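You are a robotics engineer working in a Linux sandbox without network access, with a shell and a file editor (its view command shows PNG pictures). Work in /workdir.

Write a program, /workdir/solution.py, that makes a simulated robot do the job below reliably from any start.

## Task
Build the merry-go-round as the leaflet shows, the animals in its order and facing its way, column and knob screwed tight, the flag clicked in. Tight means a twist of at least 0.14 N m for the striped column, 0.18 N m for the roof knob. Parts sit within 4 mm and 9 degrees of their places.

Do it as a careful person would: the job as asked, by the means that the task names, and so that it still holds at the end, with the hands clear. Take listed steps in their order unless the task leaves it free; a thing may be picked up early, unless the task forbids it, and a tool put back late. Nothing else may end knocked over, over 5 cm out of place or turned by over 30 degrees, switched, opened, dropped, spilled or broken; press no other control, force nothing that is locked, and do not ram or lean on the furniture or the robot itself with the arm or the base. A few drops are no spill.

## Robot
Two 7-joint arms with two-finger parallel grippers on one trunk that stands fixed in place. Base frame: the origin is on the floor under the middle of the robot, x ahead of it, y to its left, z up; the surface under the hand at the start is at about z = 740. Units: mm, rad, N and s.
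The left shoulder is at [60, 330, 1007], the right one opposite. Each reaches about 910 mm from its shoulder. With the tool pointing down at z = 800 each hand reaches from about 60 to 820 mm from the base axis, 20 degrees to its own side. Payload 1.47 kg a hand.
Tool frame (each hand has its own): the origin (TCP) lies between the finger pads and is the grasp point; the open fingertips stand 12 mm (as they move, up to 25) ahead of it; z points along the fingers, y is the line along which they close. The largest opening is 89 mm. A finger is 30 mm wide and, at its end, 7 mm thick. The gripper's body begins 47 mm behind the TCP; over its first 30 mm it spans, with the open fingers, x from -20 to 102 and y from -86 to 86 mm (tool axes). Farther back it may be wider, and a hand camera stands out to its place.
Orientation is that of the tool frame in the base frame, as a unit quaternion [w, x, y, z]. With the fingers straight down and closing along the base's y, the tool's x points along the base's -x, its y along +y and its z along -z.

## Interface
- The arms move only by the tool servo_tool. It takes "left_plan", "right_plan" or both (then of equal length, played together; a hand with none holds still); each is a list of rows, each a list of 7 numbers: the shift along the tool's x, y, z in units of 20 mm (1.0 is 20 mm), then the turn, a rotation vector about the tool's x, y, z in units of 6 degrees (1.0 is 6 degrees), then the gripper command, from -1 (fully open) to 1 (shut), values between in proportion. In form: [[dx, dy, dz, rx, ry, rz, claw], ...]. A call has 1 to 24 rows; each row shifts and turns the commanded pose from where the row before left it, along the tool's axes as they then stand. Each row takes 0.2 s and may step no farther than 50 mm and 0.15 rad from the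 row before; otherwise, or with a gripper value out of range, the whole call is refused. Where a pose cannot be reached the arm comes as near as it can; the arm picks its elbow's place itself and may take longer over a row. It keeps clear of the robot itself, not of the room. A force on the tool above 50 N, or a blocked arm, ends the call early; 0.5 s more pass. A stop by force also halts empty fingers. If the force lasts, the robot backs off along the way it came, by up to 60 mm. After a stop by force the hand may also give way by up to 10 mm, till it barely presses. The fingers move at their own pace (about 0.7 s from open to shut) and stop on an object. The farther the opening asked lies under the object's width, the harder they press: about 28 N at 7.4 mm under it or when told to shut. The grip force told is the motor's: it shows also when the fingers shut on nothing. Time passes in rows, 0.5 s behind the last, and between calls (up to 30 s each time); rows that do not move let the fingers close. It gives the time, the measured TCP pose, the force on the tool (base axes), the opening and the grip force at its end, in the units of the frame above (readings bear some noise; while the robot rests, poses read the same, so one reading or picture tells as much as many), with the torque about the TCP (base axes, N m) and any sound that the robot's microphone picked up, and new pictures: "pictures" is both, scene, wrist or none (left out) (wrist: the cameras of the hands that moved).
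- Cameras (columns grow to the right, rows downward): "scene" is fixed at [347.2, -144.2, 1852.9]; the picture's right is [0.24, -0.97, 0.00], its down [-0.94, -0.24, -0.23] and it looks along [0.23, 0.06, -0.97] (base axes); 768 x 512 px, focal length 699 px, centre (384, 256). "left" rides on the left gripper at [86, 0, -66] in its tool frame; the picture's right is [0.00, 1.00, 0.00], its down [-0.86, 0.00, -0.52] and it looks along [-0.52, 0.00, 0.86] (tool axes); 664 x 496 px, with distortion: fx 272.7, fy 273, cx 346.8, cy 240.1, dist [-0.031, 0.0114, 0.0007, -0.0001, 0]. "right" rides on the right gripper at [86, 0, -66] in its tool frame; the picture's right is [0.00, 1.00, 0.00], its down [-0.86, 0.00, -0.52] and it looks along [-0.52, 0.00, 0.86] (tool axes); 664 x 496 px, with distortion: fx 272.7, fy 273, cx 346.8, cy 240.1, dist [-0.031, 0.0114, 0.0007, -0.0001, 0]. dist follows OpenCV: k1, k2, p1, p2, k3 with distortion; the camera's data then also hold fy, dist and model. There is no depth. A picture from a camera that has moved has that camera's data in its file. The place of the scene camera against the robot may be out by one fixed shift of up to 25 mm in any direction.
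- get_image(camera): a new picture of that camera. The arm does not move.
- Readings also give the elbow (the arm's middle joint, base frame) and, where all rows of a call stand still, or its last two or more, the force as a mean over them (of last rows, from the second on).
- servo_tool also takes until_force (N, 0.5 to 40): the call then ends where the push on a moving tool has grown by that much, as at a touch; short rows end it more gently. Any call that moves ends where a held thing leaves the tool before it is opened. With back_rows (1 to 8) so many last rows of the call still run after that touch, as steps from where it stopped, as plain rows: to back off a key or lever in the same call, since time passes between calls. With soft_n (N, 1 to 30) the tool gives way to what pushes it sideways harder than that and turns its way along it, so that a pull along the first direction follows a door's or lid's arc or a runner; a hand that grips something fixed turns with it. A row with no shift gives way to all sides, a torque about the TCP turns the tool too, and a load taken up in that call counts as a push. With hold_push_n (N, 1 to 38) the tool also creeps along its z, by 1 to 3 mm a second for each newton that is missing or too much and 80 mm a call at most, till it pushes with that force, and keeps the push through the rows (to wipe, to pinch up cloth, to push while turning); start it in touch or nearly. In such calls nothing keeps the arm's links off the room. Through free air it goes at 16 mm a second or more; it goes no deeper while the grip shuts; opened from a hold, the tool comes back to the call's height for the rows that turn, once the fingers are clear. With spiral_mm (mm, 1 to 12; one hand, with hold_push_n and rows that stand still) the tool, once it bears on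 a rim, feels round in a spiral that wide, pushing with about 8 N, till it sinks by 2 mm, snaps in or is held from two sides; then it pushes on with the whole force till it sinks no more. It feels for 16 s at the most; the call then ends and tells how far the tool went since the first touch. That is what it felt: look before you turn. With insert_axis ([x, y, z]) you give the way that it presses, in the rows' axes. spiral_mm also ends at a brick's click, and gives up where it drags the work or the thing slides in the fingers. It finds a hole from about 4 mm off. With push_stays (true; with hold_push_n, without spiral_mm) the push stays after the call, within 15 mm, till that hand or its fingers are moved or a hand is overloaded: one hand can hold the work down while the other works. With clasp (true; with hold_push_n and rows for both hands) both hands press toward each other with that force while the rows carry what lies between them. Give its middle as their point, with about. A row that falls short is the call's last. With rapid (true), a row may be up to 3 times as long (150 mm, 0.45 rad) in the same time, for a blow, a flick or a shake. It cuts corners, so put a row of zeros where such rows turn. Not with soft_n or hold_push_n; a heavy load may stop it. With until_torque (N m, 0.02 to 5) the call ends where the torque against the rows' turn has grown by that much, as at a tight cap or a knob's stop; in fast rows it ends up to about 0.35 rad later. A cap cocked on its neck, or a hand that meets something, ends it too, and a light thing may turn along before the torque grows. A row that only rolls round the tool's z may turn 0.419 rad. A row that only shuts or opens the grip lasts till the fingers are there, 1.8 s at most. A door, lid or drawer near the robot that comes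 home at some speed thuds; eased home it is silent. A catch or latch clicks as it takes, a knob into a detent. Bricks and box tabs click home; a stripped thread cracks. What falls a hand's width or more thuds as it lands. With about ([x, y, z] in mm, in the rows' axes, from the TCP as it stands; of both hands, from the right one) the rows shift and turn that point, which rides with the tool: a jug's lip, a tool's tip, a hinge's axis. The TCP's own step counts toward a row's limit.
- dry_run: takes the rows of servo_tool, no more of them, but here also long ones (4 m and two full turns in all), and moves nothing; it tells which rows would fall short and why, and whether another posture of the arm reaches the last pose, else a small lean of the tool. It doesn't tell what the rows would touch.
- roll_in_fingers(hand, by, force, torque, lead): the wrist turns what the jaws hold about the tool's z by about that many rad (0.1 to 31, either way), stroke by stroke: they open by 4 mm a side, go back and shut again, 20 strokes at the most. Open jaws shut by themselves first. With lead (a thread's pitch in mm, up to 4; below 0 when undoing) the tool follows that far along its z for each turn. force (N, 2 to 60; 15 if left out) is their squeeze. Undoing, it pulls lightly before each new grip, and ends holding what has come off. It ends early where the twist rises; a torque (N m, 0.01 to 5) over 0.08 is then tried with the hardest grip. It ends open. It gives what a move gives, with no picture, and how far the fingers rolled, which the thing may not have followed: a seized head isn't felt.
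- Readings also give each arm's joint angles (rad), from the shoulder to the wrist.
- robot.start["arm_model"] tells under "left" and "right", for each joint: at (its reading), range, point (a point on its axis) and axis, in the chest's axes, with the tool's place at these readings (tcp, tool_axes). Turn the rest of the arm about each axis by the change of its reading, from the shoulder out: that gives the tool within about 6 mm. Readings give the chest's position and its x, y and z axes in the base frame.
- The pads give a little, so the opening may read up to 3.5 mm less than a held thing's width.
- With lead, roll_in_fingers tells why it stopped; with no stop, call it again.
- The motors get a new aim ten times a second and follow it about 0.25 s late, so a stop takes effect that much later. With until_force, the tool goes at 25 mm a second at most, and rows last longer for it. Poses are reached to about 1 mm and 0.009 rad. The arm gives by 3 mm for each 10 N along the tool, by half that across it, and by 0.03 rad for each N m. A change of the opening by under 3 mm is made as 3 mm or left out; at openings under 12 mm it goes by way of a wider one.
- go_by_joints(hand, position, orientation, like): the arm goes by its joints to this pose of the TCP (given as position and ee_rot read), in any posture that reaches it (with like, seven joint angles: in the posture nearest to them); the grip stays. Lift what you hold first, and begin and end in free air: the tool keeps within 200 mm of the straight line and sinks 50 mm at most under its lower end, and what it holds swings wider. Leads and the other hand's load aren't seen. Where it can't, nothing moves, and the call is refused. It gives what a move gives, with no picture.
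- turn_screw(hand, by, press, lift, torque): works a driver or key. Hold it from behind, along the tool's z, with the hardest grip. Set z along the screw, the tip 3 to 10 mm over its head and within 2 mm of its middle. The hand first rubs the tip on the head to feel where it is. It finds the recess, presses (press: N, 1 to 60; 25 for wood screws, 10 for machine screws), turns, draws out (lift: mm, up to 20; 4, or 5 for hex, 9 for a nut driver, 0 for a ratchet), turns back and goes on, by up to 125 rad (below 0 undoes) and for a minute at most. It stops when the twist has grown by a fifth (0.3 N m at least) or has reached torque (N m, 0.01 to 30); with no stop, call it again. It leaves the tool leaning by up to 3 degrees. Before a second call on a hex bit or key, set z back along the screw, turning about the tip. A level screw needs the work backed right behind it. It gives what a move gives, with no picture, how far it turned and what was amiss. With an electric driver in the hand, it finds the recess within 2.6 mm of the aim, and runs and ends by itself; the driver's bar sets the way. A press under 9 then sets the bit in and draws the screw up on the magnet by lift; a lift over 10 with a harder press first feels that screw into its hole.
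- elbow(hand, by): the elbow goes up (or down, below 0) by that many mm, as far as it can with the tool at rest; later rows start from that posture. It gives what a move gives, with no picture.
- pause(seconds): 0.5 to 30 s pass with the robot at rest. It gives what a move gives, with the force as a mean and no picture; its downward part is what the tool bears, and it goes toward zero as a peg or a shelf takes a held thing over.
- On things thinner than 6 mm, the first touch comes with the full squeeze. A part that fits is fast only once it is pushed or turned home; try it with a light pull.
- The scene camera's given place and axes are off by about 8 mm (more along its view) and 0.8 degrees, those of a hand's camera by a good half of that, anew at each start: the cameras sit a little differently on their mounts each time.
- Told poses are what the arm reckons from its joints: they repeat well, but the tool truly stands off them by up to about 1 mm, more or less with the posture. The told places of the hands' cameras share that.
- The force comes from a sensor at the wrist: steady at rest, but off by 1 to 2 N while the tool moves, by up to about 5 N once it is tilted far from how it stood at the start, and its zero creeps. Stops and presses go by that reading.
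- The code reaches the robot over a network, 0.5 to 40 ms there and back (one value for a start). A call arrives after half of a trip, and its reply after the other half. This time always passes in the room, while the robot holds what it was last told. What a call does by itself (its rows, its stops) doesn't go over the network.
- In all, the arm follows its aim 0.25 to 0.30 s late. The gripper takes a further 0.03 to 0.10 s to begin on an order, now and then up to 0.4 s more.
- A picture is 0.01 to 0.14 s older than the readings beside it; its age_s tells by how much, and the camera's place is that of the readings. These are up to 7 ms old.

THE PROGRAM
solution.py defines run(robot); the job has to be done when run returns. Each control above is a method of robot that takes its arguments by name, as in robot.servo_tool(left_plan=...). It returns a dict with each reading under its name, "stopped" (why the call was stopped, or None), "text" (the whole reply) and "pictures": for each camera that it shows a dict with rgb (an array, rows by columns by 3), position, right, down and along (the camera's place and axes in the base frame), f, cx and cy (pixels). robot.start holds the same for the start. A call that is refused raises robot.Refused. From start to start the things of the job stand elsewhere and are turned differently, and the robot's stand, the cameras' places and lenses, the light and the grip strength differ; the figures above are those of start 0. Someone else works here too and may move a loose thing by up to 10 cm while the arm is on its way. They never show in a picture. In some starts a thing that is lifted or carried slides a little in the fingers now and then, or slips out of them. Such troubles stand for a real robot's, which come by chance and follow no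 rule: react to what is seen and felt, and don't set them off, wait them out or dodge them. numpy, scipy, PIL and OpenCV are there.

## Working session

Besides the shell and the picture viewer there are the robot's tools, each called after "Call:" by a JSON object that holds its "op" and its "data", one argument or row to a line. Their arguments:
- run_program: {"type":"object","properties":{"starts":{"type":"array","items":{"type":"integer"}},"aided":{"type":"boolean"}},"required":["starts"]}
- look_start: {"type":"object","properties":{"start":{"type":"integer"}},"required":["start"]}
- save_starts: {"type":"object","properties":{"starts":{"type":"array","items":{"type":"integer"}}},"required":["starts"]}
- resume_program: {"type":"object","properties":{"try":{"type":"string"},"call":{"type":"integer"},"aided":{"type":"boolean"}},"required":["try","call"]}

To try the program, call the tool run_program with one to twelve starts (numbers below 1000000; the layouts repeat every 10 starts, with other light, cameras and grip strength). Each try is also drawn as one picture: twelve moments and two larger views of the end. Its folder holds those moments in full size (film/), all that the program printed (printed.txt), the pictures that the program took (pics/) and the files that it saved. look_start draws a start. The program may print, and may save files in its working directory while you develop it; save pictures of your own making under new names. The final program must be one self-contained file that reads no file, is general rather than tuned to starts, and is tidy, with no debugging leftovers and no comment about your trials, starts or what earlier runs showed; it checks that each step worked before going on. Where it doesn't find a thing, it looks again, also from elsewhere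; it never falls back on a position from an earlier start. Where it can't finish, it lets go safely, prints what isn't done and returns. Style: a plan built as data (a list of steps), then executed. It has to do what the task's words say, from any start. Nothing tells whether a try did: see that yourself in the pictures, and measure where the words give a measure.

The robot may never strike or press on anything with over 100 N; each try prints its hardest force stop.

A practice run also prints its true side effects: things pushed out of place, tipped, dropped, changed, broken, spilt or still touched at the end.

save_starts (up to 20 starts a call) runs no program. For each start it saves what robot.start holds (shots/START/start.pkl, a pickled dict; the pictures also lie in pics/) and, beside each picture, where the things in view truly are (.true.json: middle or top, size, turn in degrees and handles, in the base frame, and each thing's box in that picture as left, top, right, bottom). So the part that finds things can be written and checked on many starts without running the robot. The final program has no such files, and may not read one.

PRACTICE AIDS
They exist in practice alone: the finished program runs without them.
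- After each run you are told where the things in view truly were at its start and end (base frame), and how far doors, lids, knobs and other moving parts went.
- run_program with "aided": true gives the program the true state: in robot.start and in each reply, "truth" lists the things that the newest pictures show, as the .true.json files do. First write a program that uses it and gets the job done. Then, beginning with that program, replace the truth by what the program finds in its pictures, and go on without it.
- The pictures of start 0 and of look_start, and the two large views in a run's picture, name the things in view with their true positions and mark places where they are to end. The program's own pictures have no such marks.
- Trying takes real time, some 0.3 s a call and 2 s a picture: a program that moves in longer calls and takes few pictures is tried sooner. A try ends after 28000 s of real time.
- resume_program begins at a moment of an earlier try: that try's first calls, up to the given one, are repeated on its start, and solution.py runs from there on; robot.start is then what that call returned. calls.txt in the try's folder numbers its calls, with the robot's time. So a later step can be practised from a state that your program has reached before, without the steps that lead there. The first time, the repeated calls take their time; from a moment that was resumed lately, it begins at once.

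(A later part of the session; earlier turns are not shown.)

```bash
cd /workdir && cat dev/10_geometry.py dev/20_mesh.py dev/25_shapes.py dev/30_gripper.py dev/40_arm.py
```

```text
"""Builds the toy merry-go-round that the leaflet shows.

Every part is known by its shape and colour.  The hand cameras are calibrated on the parts themselves, each part is
measured again right before it is gripped and while it is held, and each step is checked before the next begins.
Lengths are in mm, poses are 4 x 4 matrices in the robot's base frame.
"""
import functools
import itertools
import math
from dataclasses import dataclass, field, replace

import cv2
import numpy as np
from scipy.spatial import cKDTree
from scipy.spatial.transform import Rotation

rad = math.radians
X, Y, Z = np.eye(3)
TABLE_Z = 740.0


# ---------------------------------------------------------------------------------------------------- poses

def unit(v):
    v = np.asarray(v, float)
    return v / np.maximum(np.linalg.norm(v, axis=-1, keepdims=True), 1e-12)


def norm(v):
    return float(np.linalg.norm(v))


def rot(vector):
    return cv2.Rodrigues(np.asarray(vector, float))[0]


def rotvec(matrix):
    return Rotation.from_matrix(matrix[:3, :3]).as_rotvec()


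def pose(position=(0, 0, 0), rotation=np.eye(3)):
    T = np.eye(4)
    T[:3, :3], T[:3, 3] = rotation, position
    return T


def inv(T):
    return pose(-T[:3, :3].T @ T[:3, 3], T[:3, :3].T)


def apply(T, points):
    return np.asarray(points, float) @ T[:3, :3].T + T[:3, 3]


def shifted(T, offset):
    return pose(T[:3, 3] + offset, T[:3, :3])


def turned(T, vector, point):
    """T after a turn by the rotation vector about the point."""
    R = rot(vector)
    return pose(point - R @ point, R) @ T


def backed(T, distance):
    """T drawn back along its own z."""
    return shifted(T, -distance * T[:3, 2])


def apart(A, B):
    """The distance and the angle between two poses."""
    return norm(B[:3, 3] - A[:3, 3]), norm(rotvec(inv(A) @ B))


def blend(A, B, share):
    return pose(A[:3, 3] + share * (B[:3, 3] - A[:3, 3]), A[:3, :3] @ rot(share * rotvec(inv(A) @ B)))


def heading(v):
    return math.atan2(v[1], v[0])


def level(angle):
    return np.array([math.cos(angle), math.sin(angle), 0.0])


def wrap(angle, period=2 * math.pi):
    return (angle + period / 2) % period - period / 2


def turn_between(a, b):
    """The rotation vector of the shortest turn that brings the direction a to b."""
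    axis = np.cross(a, b)
    return (unit(axis) if norm(axis) > 1e-9 else X) * math.atan2(norm(axis), np.dot(a, b))


# ---------------------------------------------------------------------------------------------------- shapes

def lathe(profile, sides=48, phase=0.0):
    """Faces of a body of revolution; the profile (radius, height) runs from the bottom round the outside to the top."""
    angles = (np.arange(sides + 1) + phase) * 2 * math.pi / sides
    rings = [np.c_[r * np.cos(angles), r * np.sin(angles), np.full(sides + 1, z)] for r, z in profile]
    return [np.array([a[k], a[k + 1], b[k + 1], b[k]]) for a, b in zip(rings, rings[1:]) for k in range(sides)]


def bar(profile):
    """Like lathe, with a square section; the profile gives half widths."""
    return lathe([(r * math.sqrt(2), z) for r, z in profile], 4, 0.5)


def slab(outline, thickness):
    """Faces of an outline (x, z; anticlockwise) drawn out along y."""
    near, far = (np.array([(x, y, z) for x, z in outline], float) for y in (-thickness / 2, thickness / 2))
    return [near, far[::-1]] + [np.array([near[k], near[k - 1], far[k - 1], far[k]]) for k in range(len(near))]


def square_rim(corners):
    """The rim of an upright square hole (corners anticlockwise from above) as edges."""
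    corners = np.array(corners, float)
    top = unit(np.cross(corners[2] - corners[0], corners[3] - corners[1]))
    return [(corners[k - 1], corners[k], top, unit(np.cross(Z, corners[k] - corners[k - 1]))) for k in range(4)]


class Shape:
    """A polyhedron, kept as points along its edges (to match with pictures) and as triangles (to see what it hides)."""

    def __init__(self, faces, rims=()):
        sides, triangles, normals = {}, [], []
        for face in faces:
            normal = unit(np.cross(face, np.roll(face, -1, 0)).sum(0))
            keys = [tuple(np.round(p, 3)) for p in face]
            for k in range(len(face)):
                if keys[k - 1] != keys[k]:
                    sides.setdefault(frozenset((keys[k - 1], keys[k])), [face[k - 1], face[k]]).append(normal)
                if k > 1 and len({keys[0], keys[k - 1], keys[k]}) == 3:
                    triangles.append((face[0], face[k - 1], face[k]))
                    normals.append(normal)
        edges = [(*e[:3], e[-1]) for e in sides.values()]
        samples = []
        for number, (a, b, n1, n2) in enumerate(edges + list(rims)):
            count = max(1, round(norm(b - a) / 1.5))
            samples += [(*(a + (b - a) * (k + 0.5) / count), *unit(b - a), *n1, *n2, number >= len(edges))
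                        for k in range(count)]
        samples = np.array(samples)
        cells = np.round(samples[:, :3] / (6 if np.ptp(samples[:, 0]) > 150 else 3))
        self.cloud = samples[np.unique(cells, axis=0, return_index=True)[1], :3]
        bend = (samples[:, 6:9] * samples[:, 9:12]).sum(1)
        samples, bend = samples[bend < 0.9999], bend[bend < 0.9999]
        self.points, self.tangents, self.normals1, self.normals2 = (samples[:, k:k + 3] for k in (0, 3, 6, 9))
        self.sharp, self.rim = bend < 0.8, samples[:, 12] > 0
        self.triangles, self.normals = np.array(triangles), np.array(normals)
        self.corners = np.unique(np.round(self.triangles.reshape(-1, 3), 3), axis=0)
        self.middle = (self.corners.min(0) + self.corners.max(0)) / 2
        self.radius = float(np.linalg.norm(self.corners - self.middle, axis=1).max())


OUTLINES = {  # side views of the animals: x forward from the square hole, z up from the feet
    'pony': [(-24.7, 0), (-16.4, 0), (-14.2, 15), (13.7, 15), (16.7, 0), (24.8, 0), (24.8, 5), (23.2, 19.6),
             (25.2, 25.6), (24.2, 32.6), (27.2, 43.8), (34.3, 42.2), (36.7, 44.4), (37.1, 47.2), (28.9, 57.6),
             (25.6, 60.2), (21.8, 60.8), (20.4, 65), (18.3, 65), (17.7, 56.5), (10.1, 39), (-14.6, 39), (-23.5, 36),
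             (-34.4, 32), (-36.4, 29), (-36, 15.6), (-33.8, 13.4), (-31.1, 15), (-29.7, 24), (-27.9, 25.8),
             (-26.3, 24.4), (-24.5, 17)],
    'elephant': [(-25.2, 0), (-12, 0), (-11.8, 15.8), (12.8, 15.8), (13, 0), (24.2, 0), (24.4, 26.2), (29.4, 30.3),
                 (37, 43.5), (36.2, 58.4), (34, 60.6), (31.4, 59.4), (30.4, 49.5), (28.4, 48.7), (24.4, 51), (20.6, 51),
                 (16.6, 49.7), (11.6, 46.9), (-11.4, 46.9), (-17.6, 46.1), (-22.6, 43.3), (-27, 37.3), (-28.4, 30.5),
                 (-27.6, 25.4), (-25.8, 22.2)],
    'rabbit': [(-27.3, 0), (-15.8, 0), (-12.3, 14.8), (14.7, 14.8), (17.6, 0), (25.8, 0), (25.6, 4.4), (22.4, 20.4),
               (22.2, 29.4), (29.9, 31.2), (32.7, 33.6), (33.1, 37.4), (30.9, 42), (25, 46.4), (20, 48.2), (17.2, 58.8),
               (13.5, 65.4), (10, 64.4), (10.3, 55.4), (13.1, 46), (9.9, 37.8), (4, 38.4), (-12.9, 42.6), (-20.8, 40.4),
               (-26.3, 36.4), (-31.5, 35.8), (-34, 32.4), (-34, 29), (-31.5, 26.4), (-27.7, 25.6), (-26.5, 20.4)],
    'lion': [(-25.3, 0), (-15.4, 0), (-13.2, 15.6), (13.7, 15.6), (15.9, 0), (25.6, 0), (25, 9.5), (23, 24.3),
             (25.2, 30.8), (32.3, 29.3), (33.7, 32.8), (36.9, 34.8), (37.2, 40.7), (32.3, 45.1), (32.9, 51.6),
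             (24.4, 50.6), (22.8, 55.6), (20.8, 56.2), (18.2, 49.9), (11.5, 49.3), (11.5, 42.9), (6.2, 40.9), (6, 37.2),
             (-17.6, 37.2), (-22.7, 36.2), (-27.3, 41.1), (-26.7, 49.5), (-29.7, 52.4), (-33.6, 51.4), (-34.4, 46.1),
             (-33.2, 40.2), (-25.9, 31.6), (-26.5, 25.3), (-24.9, 19.4)],
}

HOLE_RADIUS = 66.0          # of the ring of square holes in the platform
POLE_PITCH = 55.0           # of the poles in their holder
LEAN = rad(29)              # of the leaflet


def ring_shape(outer, bore):
    return Shape(lathe([(bore, 0), (outer, 0), (outer, 7.3), (bore, 7.3), (bore, 0)]))


def platform_shape():
    corners = np.array([(HOLE_RADIUS + x * 5.3, y * 5.3, 16) for x, y in ((1, -1), (1, 1), (-1, 1), (-1, -1))])
    rims = [edge for k in range(4) for edge in square_rim(corners @ rot(Z * k * math.pi / 2).T)]
    return Shape(lathe([(9.5, 0), (92, 0), (92, 16), (21, 16), (21, 32.1), (9.5, 32.1), (9.5, 0)], 64), rims)


def animal_shape(outline):
    x, z = np.array([p for p in outline if -15.5 < p[0] < 12.5 and 30 < p[1] < 47.1][::-1]).T
    corners = [(a * 5.25, b * 5.25, np.interp(a * 5.25, x, z)) for a, b in ((1, -1), (1, 1), (-1, 1), (-1, -1))]
    return Shape(slab(outline, 19.7), square_rim(corners))


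def leaflet_shape(width=420, height=297):
    top = (height * math.sin(LEAN), height * math.cos(LEAN))
    shape = Shape(slab([(0, 0), (3, 0), (top[0] + 3, top[1]), top], width))
    shape.cloud = np.array([(share * top[0] + back * (1 - share), y, share * top[1]) for back in (0, 60, 120)
                            for y in np.linspace(-width / 2, width / 2, 45) for share in np.linspace(0, 1, 32)])
    return shape


SHAPES = {
    'base': Shape(lathe([(0, 0), (99.8, 0), (99.8, 19.4), (89.6, 31.5), (0, 31.5)], 64)
                  + lathe([(9, 31.5), (9, 71.3), (6.5, 74.3), (4, 74.3), (4, 85), (3, 86), (0, 86)], 24)),
    'bearing ring': ring_shape(24.1, 9.5),
    'platform': platform_shape(),
    'column': Shape(lathe([(0, 0), (16.1, 0), (16.1, 89.6), (3.7, 89.6), (3.7, 151.6), (2.7, 152.6), (0, 152.6)], 32)),
    'pole': Shape(bar([(0, 0), (5, 0), (5, 112.4), (0, 112.4)]) + lathe([(0, 34.2), (8.8, 34.2), (8.8, 41), (0, 41)], 24)),
    'roof': Shape(lathe([(4.4, 0), (96, 0), (96, 9.2), (17.9, 30.5), (17.9, 45), (4.4, 45), (4.4, 0)], 60)),
    'crown ring': ring_shape(21, 4.5),
    'knob': Shape(lathe([(0, 0), (14.7, 0), (14.7, 19.7), (10.8, 24.8), (3.1, 24.8), (3.1, 18), (0, 18)], 36)),
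    'flag': Shape(lathe([(0, 0), (3, 0), (3, 11.3), (8, 11.3), (8, 26.3), (2.5, 26.3), (2.5, 61), (0, 61)], 24)
                  + slab([(2.5, 41.5), (32.5, 50.25), (2.5, 59)], 1.5)),
    'holder': Shape(slab([(-135, 0), (135, 0), (135, 22), (-135, 22)], 50)),
    'leaflet': leaflet_shape(),
    **{name: animal_shape(outline) for name, outline in OUTLINES.items()},
}


# ---------------------------------------------------------------------------------------------------- the gripper

FULL_GAP = 88.9


def fingertip(gap):
    """How far the fingertips stand ahead of the TCP: they swing on links of 55 mm."""
    return math.sqrt(55.0 ** 2 - (gap / 2 - 8.9) ** 2) - 30.2


def hand_boxes(gap):
    """Boxes (lowest and highest corner, tool frame) round the hand; the first two are the finger pads."""
    y, tip = gap / 2, fingertip(gap)
    finger = [(15.5, y, y + 7, tip - 40, tip), (9, y + 4, y + 13, tip - 40, tip - 5),
              (14, y, y + 17, tip - 58, tip - 37), (12, y + 10, y + 34, tip - 68, tip - 46),
              (8, 20, 52 + 0.39 * gap, -100, tip - 56), (14, min(y + 3, 14), y + 10, -70, tip - 56)]
    boxes = [((-x, min(s * y0, s * y1), z0), (x, max(s * y0, s * y1), z1))
             for x, y0, y1, z0, z1 in finger for s in (1, -1)]
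    return np.array(boxes + [((-21, -47, -80), (28, 47, -47)), ((-34, -54, -160), (38, 54, -74)),
                             ((-58, -22, -130), (-30, 22, -84)), ((68, -16, -96), (104, 16, -54)),
                             ((30, -8, -160), (100, 8, -84)), ((-48, -48, -300), (48, 48, -150))], float)


def lowest(T, gap):
    """The height of the lowest corner of each of the hand's boxes."""
    boxes = hand_boxes(gap)
    return T[2, 3] + np.minimum(boxes[:, 0] * T[2, :3], boxes[:, 1] * T[2, :3]).sum(1)


def box_corners(box):
    return np.array(list(itertools.product(*box.T)))


def box_distances(boxes, points):
    """Distance of each point from each box, below 0 inside."""
    outside = np.abs(points[:, None] - boxes.mean(1)) - (boxes[:, 1] - boxes[:, 0]) / 2
    return np.linalg.norm(np.maximum(outside, 0), axis=2) + np.minimum(outside.max(2), 0)


# ---------------------------------------------------------------------------------------------------- the arms

class Trouble(Exception):
    """A step did not work out; it may be tried again."""


class Dropped(Trouble):
    """A part has left the fingers."""

    def __init__(self, part):
        super().__init__(f'the {part.name} slipped out of the fingers')
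        self.part = part


def hand_rotation(facing, tilt=0.0, toward=0.0):
    """The hand pointing down with its camera on the side `facing`, then tilted to point along the heading `toward`."""
    return rot(np.cross(level(toward), Z) * tilt) @ np.c_[level(facing), np.cross(level(facing), Z), -Z]


class Kinematics:
    """One arm's geometry, used to tell which poses it takes with ease and to sweep it from one to the next."""

    LOW = np.array([-2.9, -1.7, -1.5, 0.68, -2.2, -1.5, -2.85])
    HIGH = np.array([2.9, 1.7, 1.5, 2.9, 2.2, 2.7, 2.85])

    def __init__(self, start, side):
        model, chest = start['arm_model'][side], pose(start['chest position'], np.transpose(start['chest axes']))
        self.at = np.array(model['at'])
        self.points, self.axes = apply(chest, model['point']), unit(np.array(model['axis']) @ chest[:3, :3].T)
        self.tool = chest @ pose(model['tcp'], Rotation.from_matrix(np.transpose(model['tool_axes'])).as_matrix())
        self.shoulder = self.points[0]

    def forward(self, q):
        """Tool poses, and the joints' places and axes, for rows of joint angles."""
        T, points, axes = np.tile(np.eye(4), (len(q), 1, 1)), [], []
        for k in range(7):
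            axes.append(T[:, :3, :3] @ self.axes[k])
            points.append(T[:, :3, :3] @ self.points[k] + T[:, :3, 3])
            T[:, :3, :3] = T[:, :3, :3] @ Rotation.from_rotvec(np.outer(q[:, k] - self.at[k], self.axes[k])).as_matrix()
            T[:, :3, 3] = points[-1] - T[:, :3, :3] @ self.points[k]
        return T @ self.tool, np.stack(points, 1), np.stack(axes, 1)

    def solve(self, poses):
        """Joint angles with the elbow up for each pose, and the strain they mean (inf where it is out of reach)."""
        poses = np.array(poses)
        wrist = poses[:, :3, 3] - 247 * poses[:, :3, 2] - self.shoulder
        q = np.tile([0, 0.2, 0, 1.4, 0, 0.8, 0], (len(poses), 1))
        q[:, 0] = np.arctan2(wrist[:, 1], wrist[:, 0]) * np.sign(self.axes[0, 2])
        pull = 1e-4 * np.array([0, 0, 3, 0, 1, 0, 0])
        for damping in np.geomspace(0.1, 2e-4, 22):
            T, points, axes = self.forward(q)
            turn = Rotation.from_matrix(poses[:, :3, :3] @ T[:, :3, :3].transpose(0, 2, 1)).as_rotvec()
            error = np.c_[(poses[:, :3, 3] - T[:, :3, 3]) / 200, turn]
            J = np.concatenate([np.cross(axes, T[:, None, :3, 3] - points) / 200, axes], 2)
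            step = np.linalg.solve(J @ J.transpose(0, 2, 1) + np.diag(pull + damping),
                                   J @ error[..., None] - (pull * q)[..., None])[..., 0]
            q += step / np.maximum(1, np.abs(step).max(1, keepdims=True) / 0.6)
            q[:, :6], q[:, 6] = np.clip(q[:, :6], self.LOW[:6], self.HIGH[:6]), wrap(q[:, 6])
        strain = ((q[:, 6] / 2.6) ** 4 + (q[:, 4] / 1.6) ** 4 + q[:, 2] ** 2 + ((q[:, 3] - 1.8) / 1.1) ** 6
                  + (np.maximum(-q[:, 5] - 0.9, 0) / 0.6) ** 2)
        reached = (np.linalg.norm(error, axis=1) < 0.004) & (np.abs(q[:, 6]) < self.HIGH[6])
        return q, np.where(reached, strain, np.inf)

    def sweep(self, A, B, qa, qb):
        """Poses from A to B along which the joints turn evenly."""
        shares = np.linspace(0, 1, 3 + int(np.abs(qb - qa).max() / 0.11))
        poses = self.forward(qa + np.outer(shares, qb - qa))[0]
        first, last = inv(poses[0]) @ A, inv(poses[-1]) @ B
        return [T @ blend(first, last, share) for T, share in zip(poses[1:], shares[1:])]


def line(A, B, step=40.0):
    """Poses in a straight line from A (left out) to B."""
    count = max(1, math.ceil(norm(B[:3, 3] - A[:3, 3]) / step), math.ceil(norm(rotvec(inv(A) @ B)) / 0.14))
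    return [blend(A, B, (k + 1) / count) for k in range(count)]


class Arm:
    """One arm with its hand: the latest readings, and the calls that move it."""

    def __init__(self, robot, side):
        self.robot, self.side, self.reply = robot, side, robot.start
        self.outward = 1 if side == 'left' else -1
        self.joints = Kinematics(robot.start, side)
        self.home = pose((380, 400 * self.outward, 1100), hand_rotation(-self.outward, rad(55), -self.outward))
        self.aim = self.tool                # the commanded pose, from which rows count
        self.opening = self.gap             # the commanded gap
        self.mount = np.eye(4)              # how the camera sits off its told place
        self.gain = None                    # the camera's colour balance
        self.load = self.grip = None        # the part in the hand, how it was taken ...
        self.hold = self.taken_from = None  # ... its pose in the tool frame, and the one it had on the table

    def read(self, name):
        return np.array(self.reply[f'{self.side}_{name}'], float)

    @property
    def tool(self):
        return pose(self.read('position'), Rotation.from_quat(np.roll(self.read('ee_rot'), -1)).as_matrix())

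    @property
    def gap(self):
        return float(self.read('finger_gap'))

    def rows(self, poses):
        claw = float(np.clip(1 - 2 * self.opening / FULL_GAP, -1, 1))
        steps = [inv(A) @ B for A, B in zip([self.aim] + poses, poses)]
        return [[*(step[:3, 3] / 20).tolist(), *(rotvec(step) / rad(6)).tolist(), claw] for step in steps]

    def can_follow(self, poses):
        poses = poses[::-math.ceil(len(poses) / 24)][::-1]
        try:
            return 'fall short' not in self.robot.dry_run(**{f'{self.side}_plan': self.rows(poses)})['text']
        except self.robot.Refused:
            return False

    def servo(self, poses, **options):
        self.reply = self.robot.servo_tool(**{f'{self.side}_plan': self.rows(poses)}, **options)
        arrived = not self.reply['stopped'] and apart(self.tool, poses[-1])[0] < 8
        self.aim = poses[-1] if arrived and 'hold_push_n' not in options else self.tool
        if self.load:
            self.load.pose = self.tool @ self.hold
            if self.gap < self.grip.width - 4.5:
                part, self.load = self.load, None
                raise Dropped(part)
        return arrived

    def follow(self, poses, **options):
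        """Goes through the poses; tells whether it got to the last."""
        poses = [T for A, B in zip([self.aim] + poses, poses) for T in line(A, B, 48)]
        return all(self.servo(poses[k:k + 24], **options) for k in range(0, len(poses), 24))

    def go(self, poses, **options):
        """Goes through poses in free air."""
        if not self.follow(poses + poses[-1:], **options):
            raise Trouble(f'the {self.side} hand was stopped on its way')

    def correct(self, goal):
        """Makes up for what the tool is off a pose that it has just been sent to."""
        self.servo([goal @ inv(self.tool) @ self.aim] * 2)

    def shift(self, offset, step=40.0, **options):
        return self.follow(line(self.aim, shifted(self.aim, offset), step), **options)

    def set_gap(self, gap):
        self.opening = gap
        self.servo([self.aim])

    def do(self, control, **arguments):
        """One of the robot's own routines for this hand."""
        try:
            self.reply = getattr(self.robot, control)(hand=self.side, **arguments)
        except self.robot.Refused as refusal:
            raise Trouble(f'the {self.side} arm cannot do that: {refusal}') from None
        self.aim, self.opening = self.tool, self.opening if self.load else self.gap
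        return self.reply['text']

    def swing(self, goal):
        """Goes by the joints, into the easiest posture for the goal."""
        self.do('go_by_joints', position=goal[:3, 3].tolist(), like=self.joints.solve([goal])[0][0].tolist(),
                orientation=np.roll(Rotation.from_matrix(goal[:3, :3]).as_quat(), 1).tolist())

    def look(self):
        return View(self, self.robot.get_image(camera=self.side)['pictures'][self.side])
```

```bash
cd /workdir && cat dev/45_parts.py dev/50_views.py dev/55_fit.py
```

```text
# ---------------------------------------------------------------------------------------------------- parts

ROUND, SQUARE, ONE_WAY = 0.0, math.pi / 2, 2 * math.pi


@dataclass(eq=False)
class Grip:
    """A way to take a part, in the part's own frame."""
    name: tuple
    tool: np.ndarray            # the hand's pose once the fingers have shut
    pick: np.ndarray            # its pose before: shutting may swivel the part square to the pads
    point: np.ndarray           # the middle between the pads
    width: float
    opening: float
    spare: float                # how much higher the part may be taken
    cost: float
    final: bool                 # good for fitting the part, not only for moving it

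    def over_table(self, T):
        """This grip on a part at the pose T, raised till the fingers clear the table; None if too little is left."""
        short = max(0.0, TABLE_Z + 1.4 - min(lowest(T @ self.tool, self.width).min(), lowest(T @ self.pick, self.width).min(),
                                             lowest(T @ self.pick, self.opening).min()))
        lift = T[2, :3] * short
        return None if short > self.spare else replace(self, tool=shifted(self.tool, lift), pick=shifted(self.pick, lift),
                                                       cost=self.cost + short / max(self.spare, 1))


def grips(point, width, bite, turns, tilts, best=0, spare=0, skews=((0, 0),), corner=False, final=range(-180, 180)):
    """Grips across a point that lies `bite` behind the fingertips, or at their lower corner; angles are in degrees.

    The camera's side is turned about the part's z by each of the turns, and the hand is tilted that way by each of the
    tilts.  Skews (yaw, roll) are what the hand may be out of square by as it shuts.
    """
    found, point = [], np.array(point, float)
    for turn, tilt, (yaw, roll) in itertools.product(turns, tilts, skews):
        R = hand_rotation(rad(turn), rad(tilt), rad(turn))
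        aside, lean = (-11 * np.sign(tilt), rad(abs(tilt))) if corner else (0, 0)
        tool = pose(point - R @ (aside, 0, fingertip(width) - (bite - 4.5 * math.sin(lean)) / math.cos(lean)), R)
        pick = turned(tool, Z * rad(yaw) + level(rad(turn)) * rad(roll), point)
        skew = abs(yaw) + abs(roll)
        found.append(Grip((width, turn, tilt, yaw, roll), tool, pick, point, width, width + 14 + 0.6 * skew, spare,
                          min(((tilt - best) / 25) ** 2, 3) + skew / 15, tilt in final))
    return found


@dataclass
class Kind:
    colours: tuple              # the first one marks it out
    period: float               # the turn about its z after which it looks the same
    rests: list                 # its own directions that point up as it is laid out ...
    falls: list = ()            # ... and those that may after a fall
    grips: list = ()
    lift: float = 0.0           # how high it stands over the table as it is laid out
    core: float = 0.0           # the radius of its shaft, which is not of its colours


ALL_ROUND, FOUR_SIDES = range(0, 360, 20), range(0, 360, 90)


def animal_kind(colour):
    skews = list(itertools.product((0, 22, -22), (0, 14, -14)))
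    return Kind((colour,), ONE_WAY, [Z], [Y, -Y], grips((0, 0, 30), 20, 7, (0, 180), (-25, 0, 18, 36), 36, 3, skews))


def upright_grips(height, width, bite, tilts=(0, 12, 24, -14), **options):
    return grips((0, 0, height), width, bite, ALL_ROUND, tilts, spare=1, corner=True, **options)


KINDS = {
    'base': Kind(('blue',), ROUND, [Z], core=9.5),
    'bearing ring': Kind(('white',), ROUND, [Z], [], upright_grips(5, 48, 3.2)),
    'platform': Kind(('yellow',), SQUARE, [Z], [], upright_grips(26, 42, 7.5)),
    'column': Kind(('teal', 'white', 'green'), ROUND, [X], [Z],
                   grips((0, 0, 60), 32, 8, range(0, 360, 10), (60, 75, 90, 105, 120, -60, -90, -120), 84, 5), core=4.2),
    'pole': Kind(('yellow',), SQUARE, [Z], [unit((1, 0, 0.05))],
                 grips((0, 0, 99), 10, 12, FOUR_SIDES, (-25, -12, 0, 12, 25, 40, 55, 70, 90), 10), lift=8),
    'pony': animal_kind('white'),
    'elephant': animal_kind('blue'),
    'rabbit': animal_kind('pink'),
    'lion': animal_kind('orange'),
    'roof': Kind(('red', 'white'), ROUND, [Z], [], upright_grips(41, 36, 7)),
    'crown ring': Kind(('green',), ROUND, [Z], [], upright_grips(5, 42, 3.2)),
    'knob': Kind(('yellow',), ROUND, [Z], [X, -Z], upright_grips(12, 29, 8, (0, 15, 30, -15), final=(0,))),
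    'flag': Kind(('purple',), ONE_WAY, [unit((-0.21, 1, 0)), unit((-0.21, -1, 0))], [],
                 grips((0, 0, 27), 16, 5, (66, 78, 90, 270, 282, 294), (78, 90, 102, -78, -90, -102), 90, 3), core=3.2),
    'holder': Kind(('wood',), math.pi, [Z]),
    'leaflet': Kind(('white',), ONE_WAY, [Z]),
}


class Part:
    """A thing on the table: what it is, and where it was last seen."""

    def __init__(self, name):
        self.name, self.shape, self.kind = name, SHAPES[name], KINDS[name]
        self.plain = np.hypot(*self.shape.points[:, :2].T) < self.kind.core
        coloured = self.shape.points[~self.plain]
        self.heart, self.extents = (coloured.min(0) + coloured.max(0)) / 2, np.sort(np.ptp(coloured, axis=0))
        self.pose = None
        self.fallen = False     # it may lie in another way than it was laid out
        self.built = False      # it is in its place in the toy
        self.slot = None        # for a pole or an animal, the platform's hole that it took; they count anticlockwise

    @property
    def middle(self):
        return apply(self.pose, self.heart)

    def resting(self, up):
        """A pose in which it rests on the table with its own direction `up` pointing up."""
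        R = rot(turn_between(up, Z))
        return pose((0, 0, TABLE_Z - (self.shape.corners @ R[2]).min() + (self.kind.lift if up[2] > 0.99 else 0)), R)

    def moved(self, T, point, yaw=0.0):
        """The pose T, turned about the vertical and slid along the table till the part's middle is over the point."""
        heart = apply(T, self.heart)
        return shifted(turned(T, Z * yaw, heart), np.r_[point[:2] - heart[:2], 0])

    def yaws(self, T):
        """The turns about the vertical by which it would look different from what it does at the pose T."""
        period = self.kind.period if abs(T[2, 2]) > 0.98 else ONE_WAY
        count = {ROUND: 1, SQUARE: 13}.get(period, 24)
        return wrap(np.arange(count) * period / count, period or 1)


# ---------------------------------------------------------------------------------------------------- pictures

WOOD = np.array([160.0, 120.0, 68.0])      # the table's colour, against which each camera is balanced

COLOURS = {  # ranges of hue (degrees), saturation and value in a balanced picture
    'blue': ((195, 245), (0.22, 2), (25, 500)),
    'teal': ((135, 190), (0.25, 2), (35, 500)),
    'green': ((88, 135), (0.35, 2), (30, 500)),
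    'yellow': ((29.5, 58), (0.7, 2), (35, 500)),
    'orange': ((10, 28), (0.68, 2), (35, 500)),
    'red': ((-7, 12), (0.6, 2), (40, 500)),
    'pink': ((-35, 12), (0.42, 2), (40, 500)),
    'purple': ((262, 335), (0.22, 2), (25, 500)),
    'wood': ((20, 45), (0.4, 0.75), (30, 500)),
    'white': ((-400, 400), (-1, 0.42), (70, 500)),
}


def sample(image, pixels, method=cv2.INTER_LINEAR):
    """The image's values at an array of pixels."""
    grid = np.asarray(pixels, np.float32).reshape(len(pixels), -1, 2)
    return cv2.remap(image, grid, None, method).reshape(*np.shape(pixels)[:-1], *image.shape[2:])


class View:
    """A picture of a hand's camera, with the means to project into it."""

    def __init__(self, arm, picture):
        self.arm, self.tool, self.gap = arm, arm.tool, arm.gap
        axes = Rotation.from_matrix(np.transpose([picture[k] for k in ('right', 'down', 'along')])).as_matrix()
        self.told = pose(picture['position'], axes)
        self.K = np.array([[picture['f'], 0, picture['cx']], [0, picture['fy'], picture['cy']], [0, 0, 1]])
        self.distortion = np.array(picture['dist'], float)
        self.rgb = picture['rgb'].astype(np.float32)
        if arm.gain is None:
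            arm.gain = (WOOD / self.table_colour()).astype(np.float32)
        self.rgb *= arm.gain
        self.hsv = cv2.cvtColor(cv2.GaussianBlur(self.rgb, (0, 0), 0.6), cv2.COLOR_RGB2HSV)
        self.hsv[..., 1] += 0.0009 * (self.hsv[..., 2] - 150)       # the light's glaze makes bright faces paler
        self.shade = 100 * np.log(self.rgb + 25)
        self.tints = {}

    @property
    def eye(self):
        return self.told @ self.arm.mount

    def project(self, points):
        q = apply(inv(self.eye), points)
        x, y = (q[..., k] / np.maximum(q[..., 2], 1.0) for k in (0, 1))
        (k1, k2, p1, p2, k3), r = self.distortion, x * x + y * y
        gain = 1 + r * (k1 + r * (k2 + r * k3))
        bent = np.stack([x * gain + 2 * p1 * x * y + p2 * (r + 2 * x * x),
                         y * gain + 2 * p2 * x * y + p1 * (r + 2 * y * y)], -1)
        return bent * np.diag(self.K)[:2] + self.K[:2, 2]

    def slopes(self, points):
        """How the pixel of each point moves as the point does (2 x 3 each)."""
        return np.stack([self.project(points + 0.05 * e) - self.project(points - 0.05 * e) for e in (X, Y, Z)], -1) * 10

    def at_height(self, pixel, z):
        """Where the ray through a pixel comes down to the height z (None if it does not)."""
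        flat = cv2.undistortPoints(np.array([[pixel]], float), self.K, self.distortion)[0, 0]
        ray = self.eye[:3, :3] @ np.r_[flat, 1]
        return self.eye[:3, 3] + ray * (z - self.eye[2, 3]) / ray[2] if ray[2] < -0.1 else None

    def scale(self, point):
        """Pixels per mm at a point."""
        return self.K[0, 0] / max(apply(inv(self.eye), point)[2], 40)

    def open(self):
        """The pixels that the hand leaves free."""
        mask = np.zeros(self.rgb.shape[:2], np.uint8)
        mask[4:-4, 4:-4] = 1
        for box in hand_boxes(self.gap)[:13]:
            hull = cv2.convexHull(self.project(apply(self.tool, box_corners(box))).clip(-3e3, 3e3).astype(np.int32))
            cv2.fillConvexPoly(mask, hull, 0)
        return cv2.erode(mask, np.ones((5, 5), np.uint8))

    def shows(self, points):
        """Which of the points lie in the picture and are not behind the hand."""
        pixels, local = self.project(points), apply(inv(self.tool), points)
        inside = ((pixels > 6) & (pixels < np.array(self.rgb.shape[1::-1]) - 7)).all(-1)
        return inside & ((sample(self.open, pixels.clip(-9, 3e3), cv2.INTER_NEAREST) > 0) | (local[..., 0] > 16))

    def table_colour(self):
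        points = np.stack(np.meshgrid(np.arange(300, 780, 6), np.arange(-600, 600, 6), TABLE_Z), -1).reshape(-1, 3)
        colours = sample(self.rgb, self.project(points[self.shows(points)])) + 1
        for _ in range(4):
            chroma = np.log(colours / colours[:, 1:2])
            off = np.linalg.norm(chroma - np.median(chroma, axis=0), axis=1)
            colours = colours[off <= np.quantile(off, 0.75)]
        return np.median(colours, axis=0)

    def tint(self, names):
        """For each pixel, how well it matches one of these colours, from 0 to 1."""
        if names not in self.tints:
            if len(names) > 1:
                self.tints[names] = np.max([self.tint((name,)) for name in names], axis=0)
            else:
                ranges = np.array(COLOURS[names[0]], np.float32)
                off = self.hsv - ranges.mean(1)
                off[..., 0] = wrap(off[..., 0], 360)
                inside = (np.ptp(ranges, axis=1) / 2 - np.abs(off)) / np.float32([4, 0.12, 25])
                self.tints[names] = np.clip(inside + 0.5, 0, 1).min(2)
        return self.tints[names]

    def contrast(self):
        """For each pixel, the tensor (xx, xy, yy) whose quadratic form is the squared contrast along a direction."""
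        smooth = cv2.GaussianBlur(self.shade, (0, 0), 0.8)
        dx, dy = (cv2.Sobel(smooth, -1, *order, scale=1 / 8) for order in ((1, 0), (0, 1)))
        return np.dstack([(dx * dx).sum(2), (dx * dy).sum(2), (dy * dy).sum(2)])


def hidden(shape, T, eye, points):
    """Which of the points a shape at the pose T hides from the eye."""
    eye, points = apply(inv(T), eye), apply(inv(T), points)
    rays, triangles = points - eye, shape.triangles - eye
    lengths = np.linalg.norm(rays, axis=1)
    miss = np.linalg.norm(np.cross(rays, shape.middle - eye), axis=1) / lengths
    near = np.flatnonzero((miss < shape.radius) & (lengths > norm(shape.middle - eye) - shape.radius))
    result = np.zeros(len(points), bool)
    if len(near):
        a, b, c = triangles[(triangles[:, 0] * shape.normals).sum(1) < 0].transpose(1, 0, 2)
        ab, bc, ca = (rays[near] @ np.cross(*pair).T for pair in ((a, b), (b, c), (c, a)))
        volume = (a * np.cross(b, c)).sum(1)
        share = volume / (ab + bc + ca + 1e-9)
        crossed = (ab * bc > 0) & (bc * ca > 0) & (share > 0) & (share < 1 - 1.0 / lengths[near, None])
        result[near] = crossed @ -np.sign(volume) > 0
    return result


class Edges:
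    """Points along those edges of a part that a view should show if the part has the pose T."""

    def __init__(self, view, part, T, others, most=260):
        self.view, self.part, shape, eye = view, part, part.shape, view.eye[:3, 3]
        toward = unit(apply(inv(T), eye) - shape.points)
        f1, f2 = (toward * shape.normals1).sum(1), (toward * shape.normals2).sum(1)
        outer = (f1 * f2 < 0) & ~shape.rim & (~shape.sharp | (np.maximum(f1, f2) > 0.1))
        index = np.flatnonzero(outer | (shape.sharp & ~shape.rim & (np.minimum(f1, f2) > 0.25)))
        stride = math.ceil(0.7 / view.scale(apply(T, shape.middle)))
        self.stride = max(math.ceil(len(index) / most), stride)
        index = np.r_[index[::self.stride], np.flatnonzero(shape.rim & (f1 > 0.2))[::stride]]
        index = index[~hidden(shape, T, eye, apply(T, shape.points[index]))]
        total, points = len(index), apply(T, shape.points[index])
        seen = view.shows(points) if total else np.zeros(0, bool)
        for other in others:
            if other is not part and other.pose is not None and seen.any():
                seen[seen] = ~hidden(other.shape, other.pose, eye, points[seen])
        index, self.points = index[seen], points[seen]
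        self.share, self.own, self.outer = len(index) / max(total, 1), shape.points[index], outer[index]
        self.pixels, self.slopes = view.project(self.points), view.slopes(self.points)
        along, out = (np.einsum('nij,nj->ni', self.slopes, v[index] @ T[:3, :3].T)
                      for v in (shape.tangents, shape.normals1 + shape.normals2))
        across = unit(along)[:, ::-1] * (1, -1)
        self.normals = across * np.where((across * out).sum(1) < 0, -1, 1)[:, None]
        self.plain = part.plain[index, None]
        self.weights = np.where(self.outer, 1.0, np.where(shape.rim[index], 0.6, 0.3))

    def __len__(self):
        return len(self.points)

    def tints(self, pixels):
        """How much the picture has of the part's colours just inside and just outside these places of the edges."""
        step = 1.7 * self.normals[:, None]
        tint = self.view.tint(self.part.kind.colours)
        return (np.where(self.plain, 1, sample(tint, pixels - step)),
                np.where(self.plain, 0.5, sample(tint, pixels + step)))

    def agreement(self, shifts, present):
        """How well the picture bears out the edges (0 to 1 each) after each of these shifts of the part.

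        If the part is known to be present, its colours count less: they are not to be relied on in the shade.
        """
        pixels = self.pixels[:, None] + np.einsum('nij,sj->nsi', self.slopes, shifts)
        (nx, ny), (inside, outside) = self.normals.T, self.tints(pixels)
        squared = np.einsum('nsk,nk->ns', sample(self.view.contrast, pixels), np.c_[nx * nx, 2 * nx * ny, ny * ny])
        edge = np.abs(squared) / (np.abs(squared) + 30)
        fits = np.where(self.outer[:, None], inside * (0.7 * edge + 0.3 * (1 - outside)),
                        np.maximum(inside, outside) * (0.5 + 0.5 * edge))
        if present:
            fits = 0.3 * fits + 0.7 * edge * (0.6 + 0.4 * np.where(self.outer[:, None], inside, np.maximum(inside, outside)))
        weights = np.maximum(self.weights, 0.7 * present)
        return weights @ fits * self.weights.sum() / weights.sum()

    def match(self, reach):
        """Moves each pixel across its edge onto the picture's edge, and weighs it by how clear that is."""
        steps = np.arange(-reach - 1.5, reach + 1.6, 0.5)
        pixels = self.pixels[:, None] + steps[:, None] * self.normals[:, None]
        along = self.normals[:, None, ::-1] * (1, -1)
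        shade = sum(sample(self.view.shade, pixels + k * along, cv2.INTER_CUBIC) for k in (-1, 0, 1)) / 3
        rgb = np.exp(shade / 100)
        rise = np.linalg.norm(rgb[:, 4:] - rgb[:, :-4], axis=2)
        before, here, after, steps = rise[:, :-2], rise[:, 1:-1], rise[:, 2:], steps[3:-3]
        inside, outside = self.tints(pixels[:, 3:-3])
        likely = 0.2 + np.where(self.outer[:, None], inside * (1.3 - outside), 0.5)
        merit = ((here >= before) & (here > after)) * here / (here + 25) * likely * np.exp(-(steps / reach) ** 2)
        best = np.arange(len(self)), merit.argmax(1)
        fine = 0.25 * (before[best] - after[best]) / np.minimum(before[best] - 2 * here[best] + after[best], -1e-6)
        self.pixels = self.pixels + (steps[best[1]] + fine.clip(-0.5, 0.5))[:, None] * self.normals
        self.weights = (merit[best] > 0) * np.clip((here[best] - 6) / 20, 0, 1) * np.minimum(likely[best] / 0.7, 1)
        return self


# ---------------------------------------------------------------------------------------------------- fitting

def motion(x):
    return pose(x[:3], rot(x[3:]))


@dataclass
class Guess:
    """A pose, and how far it may be off: in shift along and turn about the axes of a frame."""
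    pose: np.ndarray
    frame: np.ndarray
    spread: tuple
    x: np.ndarray = field(default_factory=lambda: np.zeros(6))

    @property
    def best(self):
        return self.frame @ motion(self.x) @ inv(self.frame) @ self.pose

    def slopes(self, points, gradients):
        """How residuals change with x, given their gradients at the points."""
        R = self.frame[:3, :3]
        return np.c_[gradients @ R, np.cross(points - apply(self.frame, self.x[:3]), gradients) @ R]


def on_table(T, tilt=0.002):
    return Guess(T, pose(T[:3, 3]), (15, 15, 0.4, tilt, tilt, 0.3))


def residuals(edges, T, softness):
    """How far the part's edges at the pose T lie from their matches, with weights that play down the outliers."""
    points = apply(T, edges.own)
    off = ((edges.view.project(points) - edges.pixels) * edges.normals).sum(1)
    weights = np.sqrt(edges.weights / (1 + (off / softness) ** 2))
    return points, weights * off, weights[:, None] * np.einsum('ni,nij->nj', edges.normals, edges.view.slopes(points))


def refine(views, part, guess, others, reaches=(3.5, 2.5, 1.5)):
    """The pose near the guess at which the part's edges lie best on those of the pictures."""
    prior = np.diag(1 / np.square(guess.spread))
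    for reach in reaches:
        matches = [edges.match(reach) for edges in (Edges(view, part, guess.best, others) for view in views) if edges]
        for softness in (reach, reach / 2, reach / 3):
            normal, pull = prior.copy(), prior @ guess.x
            for edges in matches:
                points, off, gradients = residuals(edges, guess.best, softness)
                J = guess.slopes(points, gradients)
                normal, pull = normal + J.T @ J, pull + J.T @ off
            guess.x = guess.x - np.linalg.solve(normal, pull)
    return guess.best


def search(views, part, T, others, span=0.0, axes=(X, Y), present=False):
    """The shift of T along two axes, by the span at most, that the pictures bear out best; and how well (0 to 1)."""
    sets = [edges for edges in (Edges(view, part, T, others, 140) for view in views) if edges.share > 0.2]
    if not sets:
        return T, 0.0
    count = min(round(span * max(edges.view.scale(T[:3, 3]) for edges in sets) / 1.5), 16)
    shifts = np.array(list(itertools.product(np.linspace(-span, span, 2 * count + 1) * (count > 0), repeat=2))) @ axes
    scores = sum(edges.agreement(shifts, present) for edges in sets) / sum(edges.weights.sum() for edges in sets)
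    return shifted(T, shifts[scores.argmax()]), float(scores.max())


def calibrate(arm, sightings):
    """Finds how the camera sits from sightings (view, part, the pose that it seems to have there) of parts at rest."""
    views, parts = (list(dict.fromkeys(sighting[k] for sighting in sightings)) for k in (0, 1))
    matches = [Edges(view, part, T, ()).match(2) for view, part, T in sightings]
    mount = Guess(np.eye(4), np.eye(4), (8, 8, 8, 0.01, 0.01, 0.01))
    guesses = {part: on_table(pose([*T[:2, 3], TABLE_Z], rot(Z * heading(T[:, 0])))) for _, part, T in sightings}
    guesses.update({view: Guess(np.eye(4), view.tool, (0.3, 0.3, 0.3, 0.001, 0.001, 0.001)) for view in views})
    unknowns = [mount, *guesses.values()]
    columns = {key: np.arange(6) + 6 * (k + 1) for k, key in enumerate(guesses)}
    prior = np.diag(np.concatenate([1 / np.square(guess.spread) for guess in unknowns]))
    for softness in (100, 20, 5, 2, 1, 0.7, 0.5):
        normal, pull = prior.copy(), prior @ np.concatenate([guess.x for guess in unknowns])
        for edges in matches:
            place, jitter = guesses[edges.part], guesses[edges.view]
            points, off, gradients = residuals(edges, jitter.best @ place.best, softness)
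            J = np.c_[-Guess(np.eye(4), edges.view.eye, ()).slopes(points, gradients),
                      place.slopes(points, gradients), jitter.slopes(points, gradients)]
            index = np.r_[np.arange(6), columns[edges.part], columns[edges.view]]
            normal[np.ix_(index, index)] += J.T @ J
            pull[index] += J.T @ off
        for guess, step in zip(unknowns, np.linalg.solve(normal, pull).reshape(-1, 6)):
            guess.x = guess.x - step
        arm.mount = mount.best
    for part in parts:
        part.pose = guesses[part].best
```

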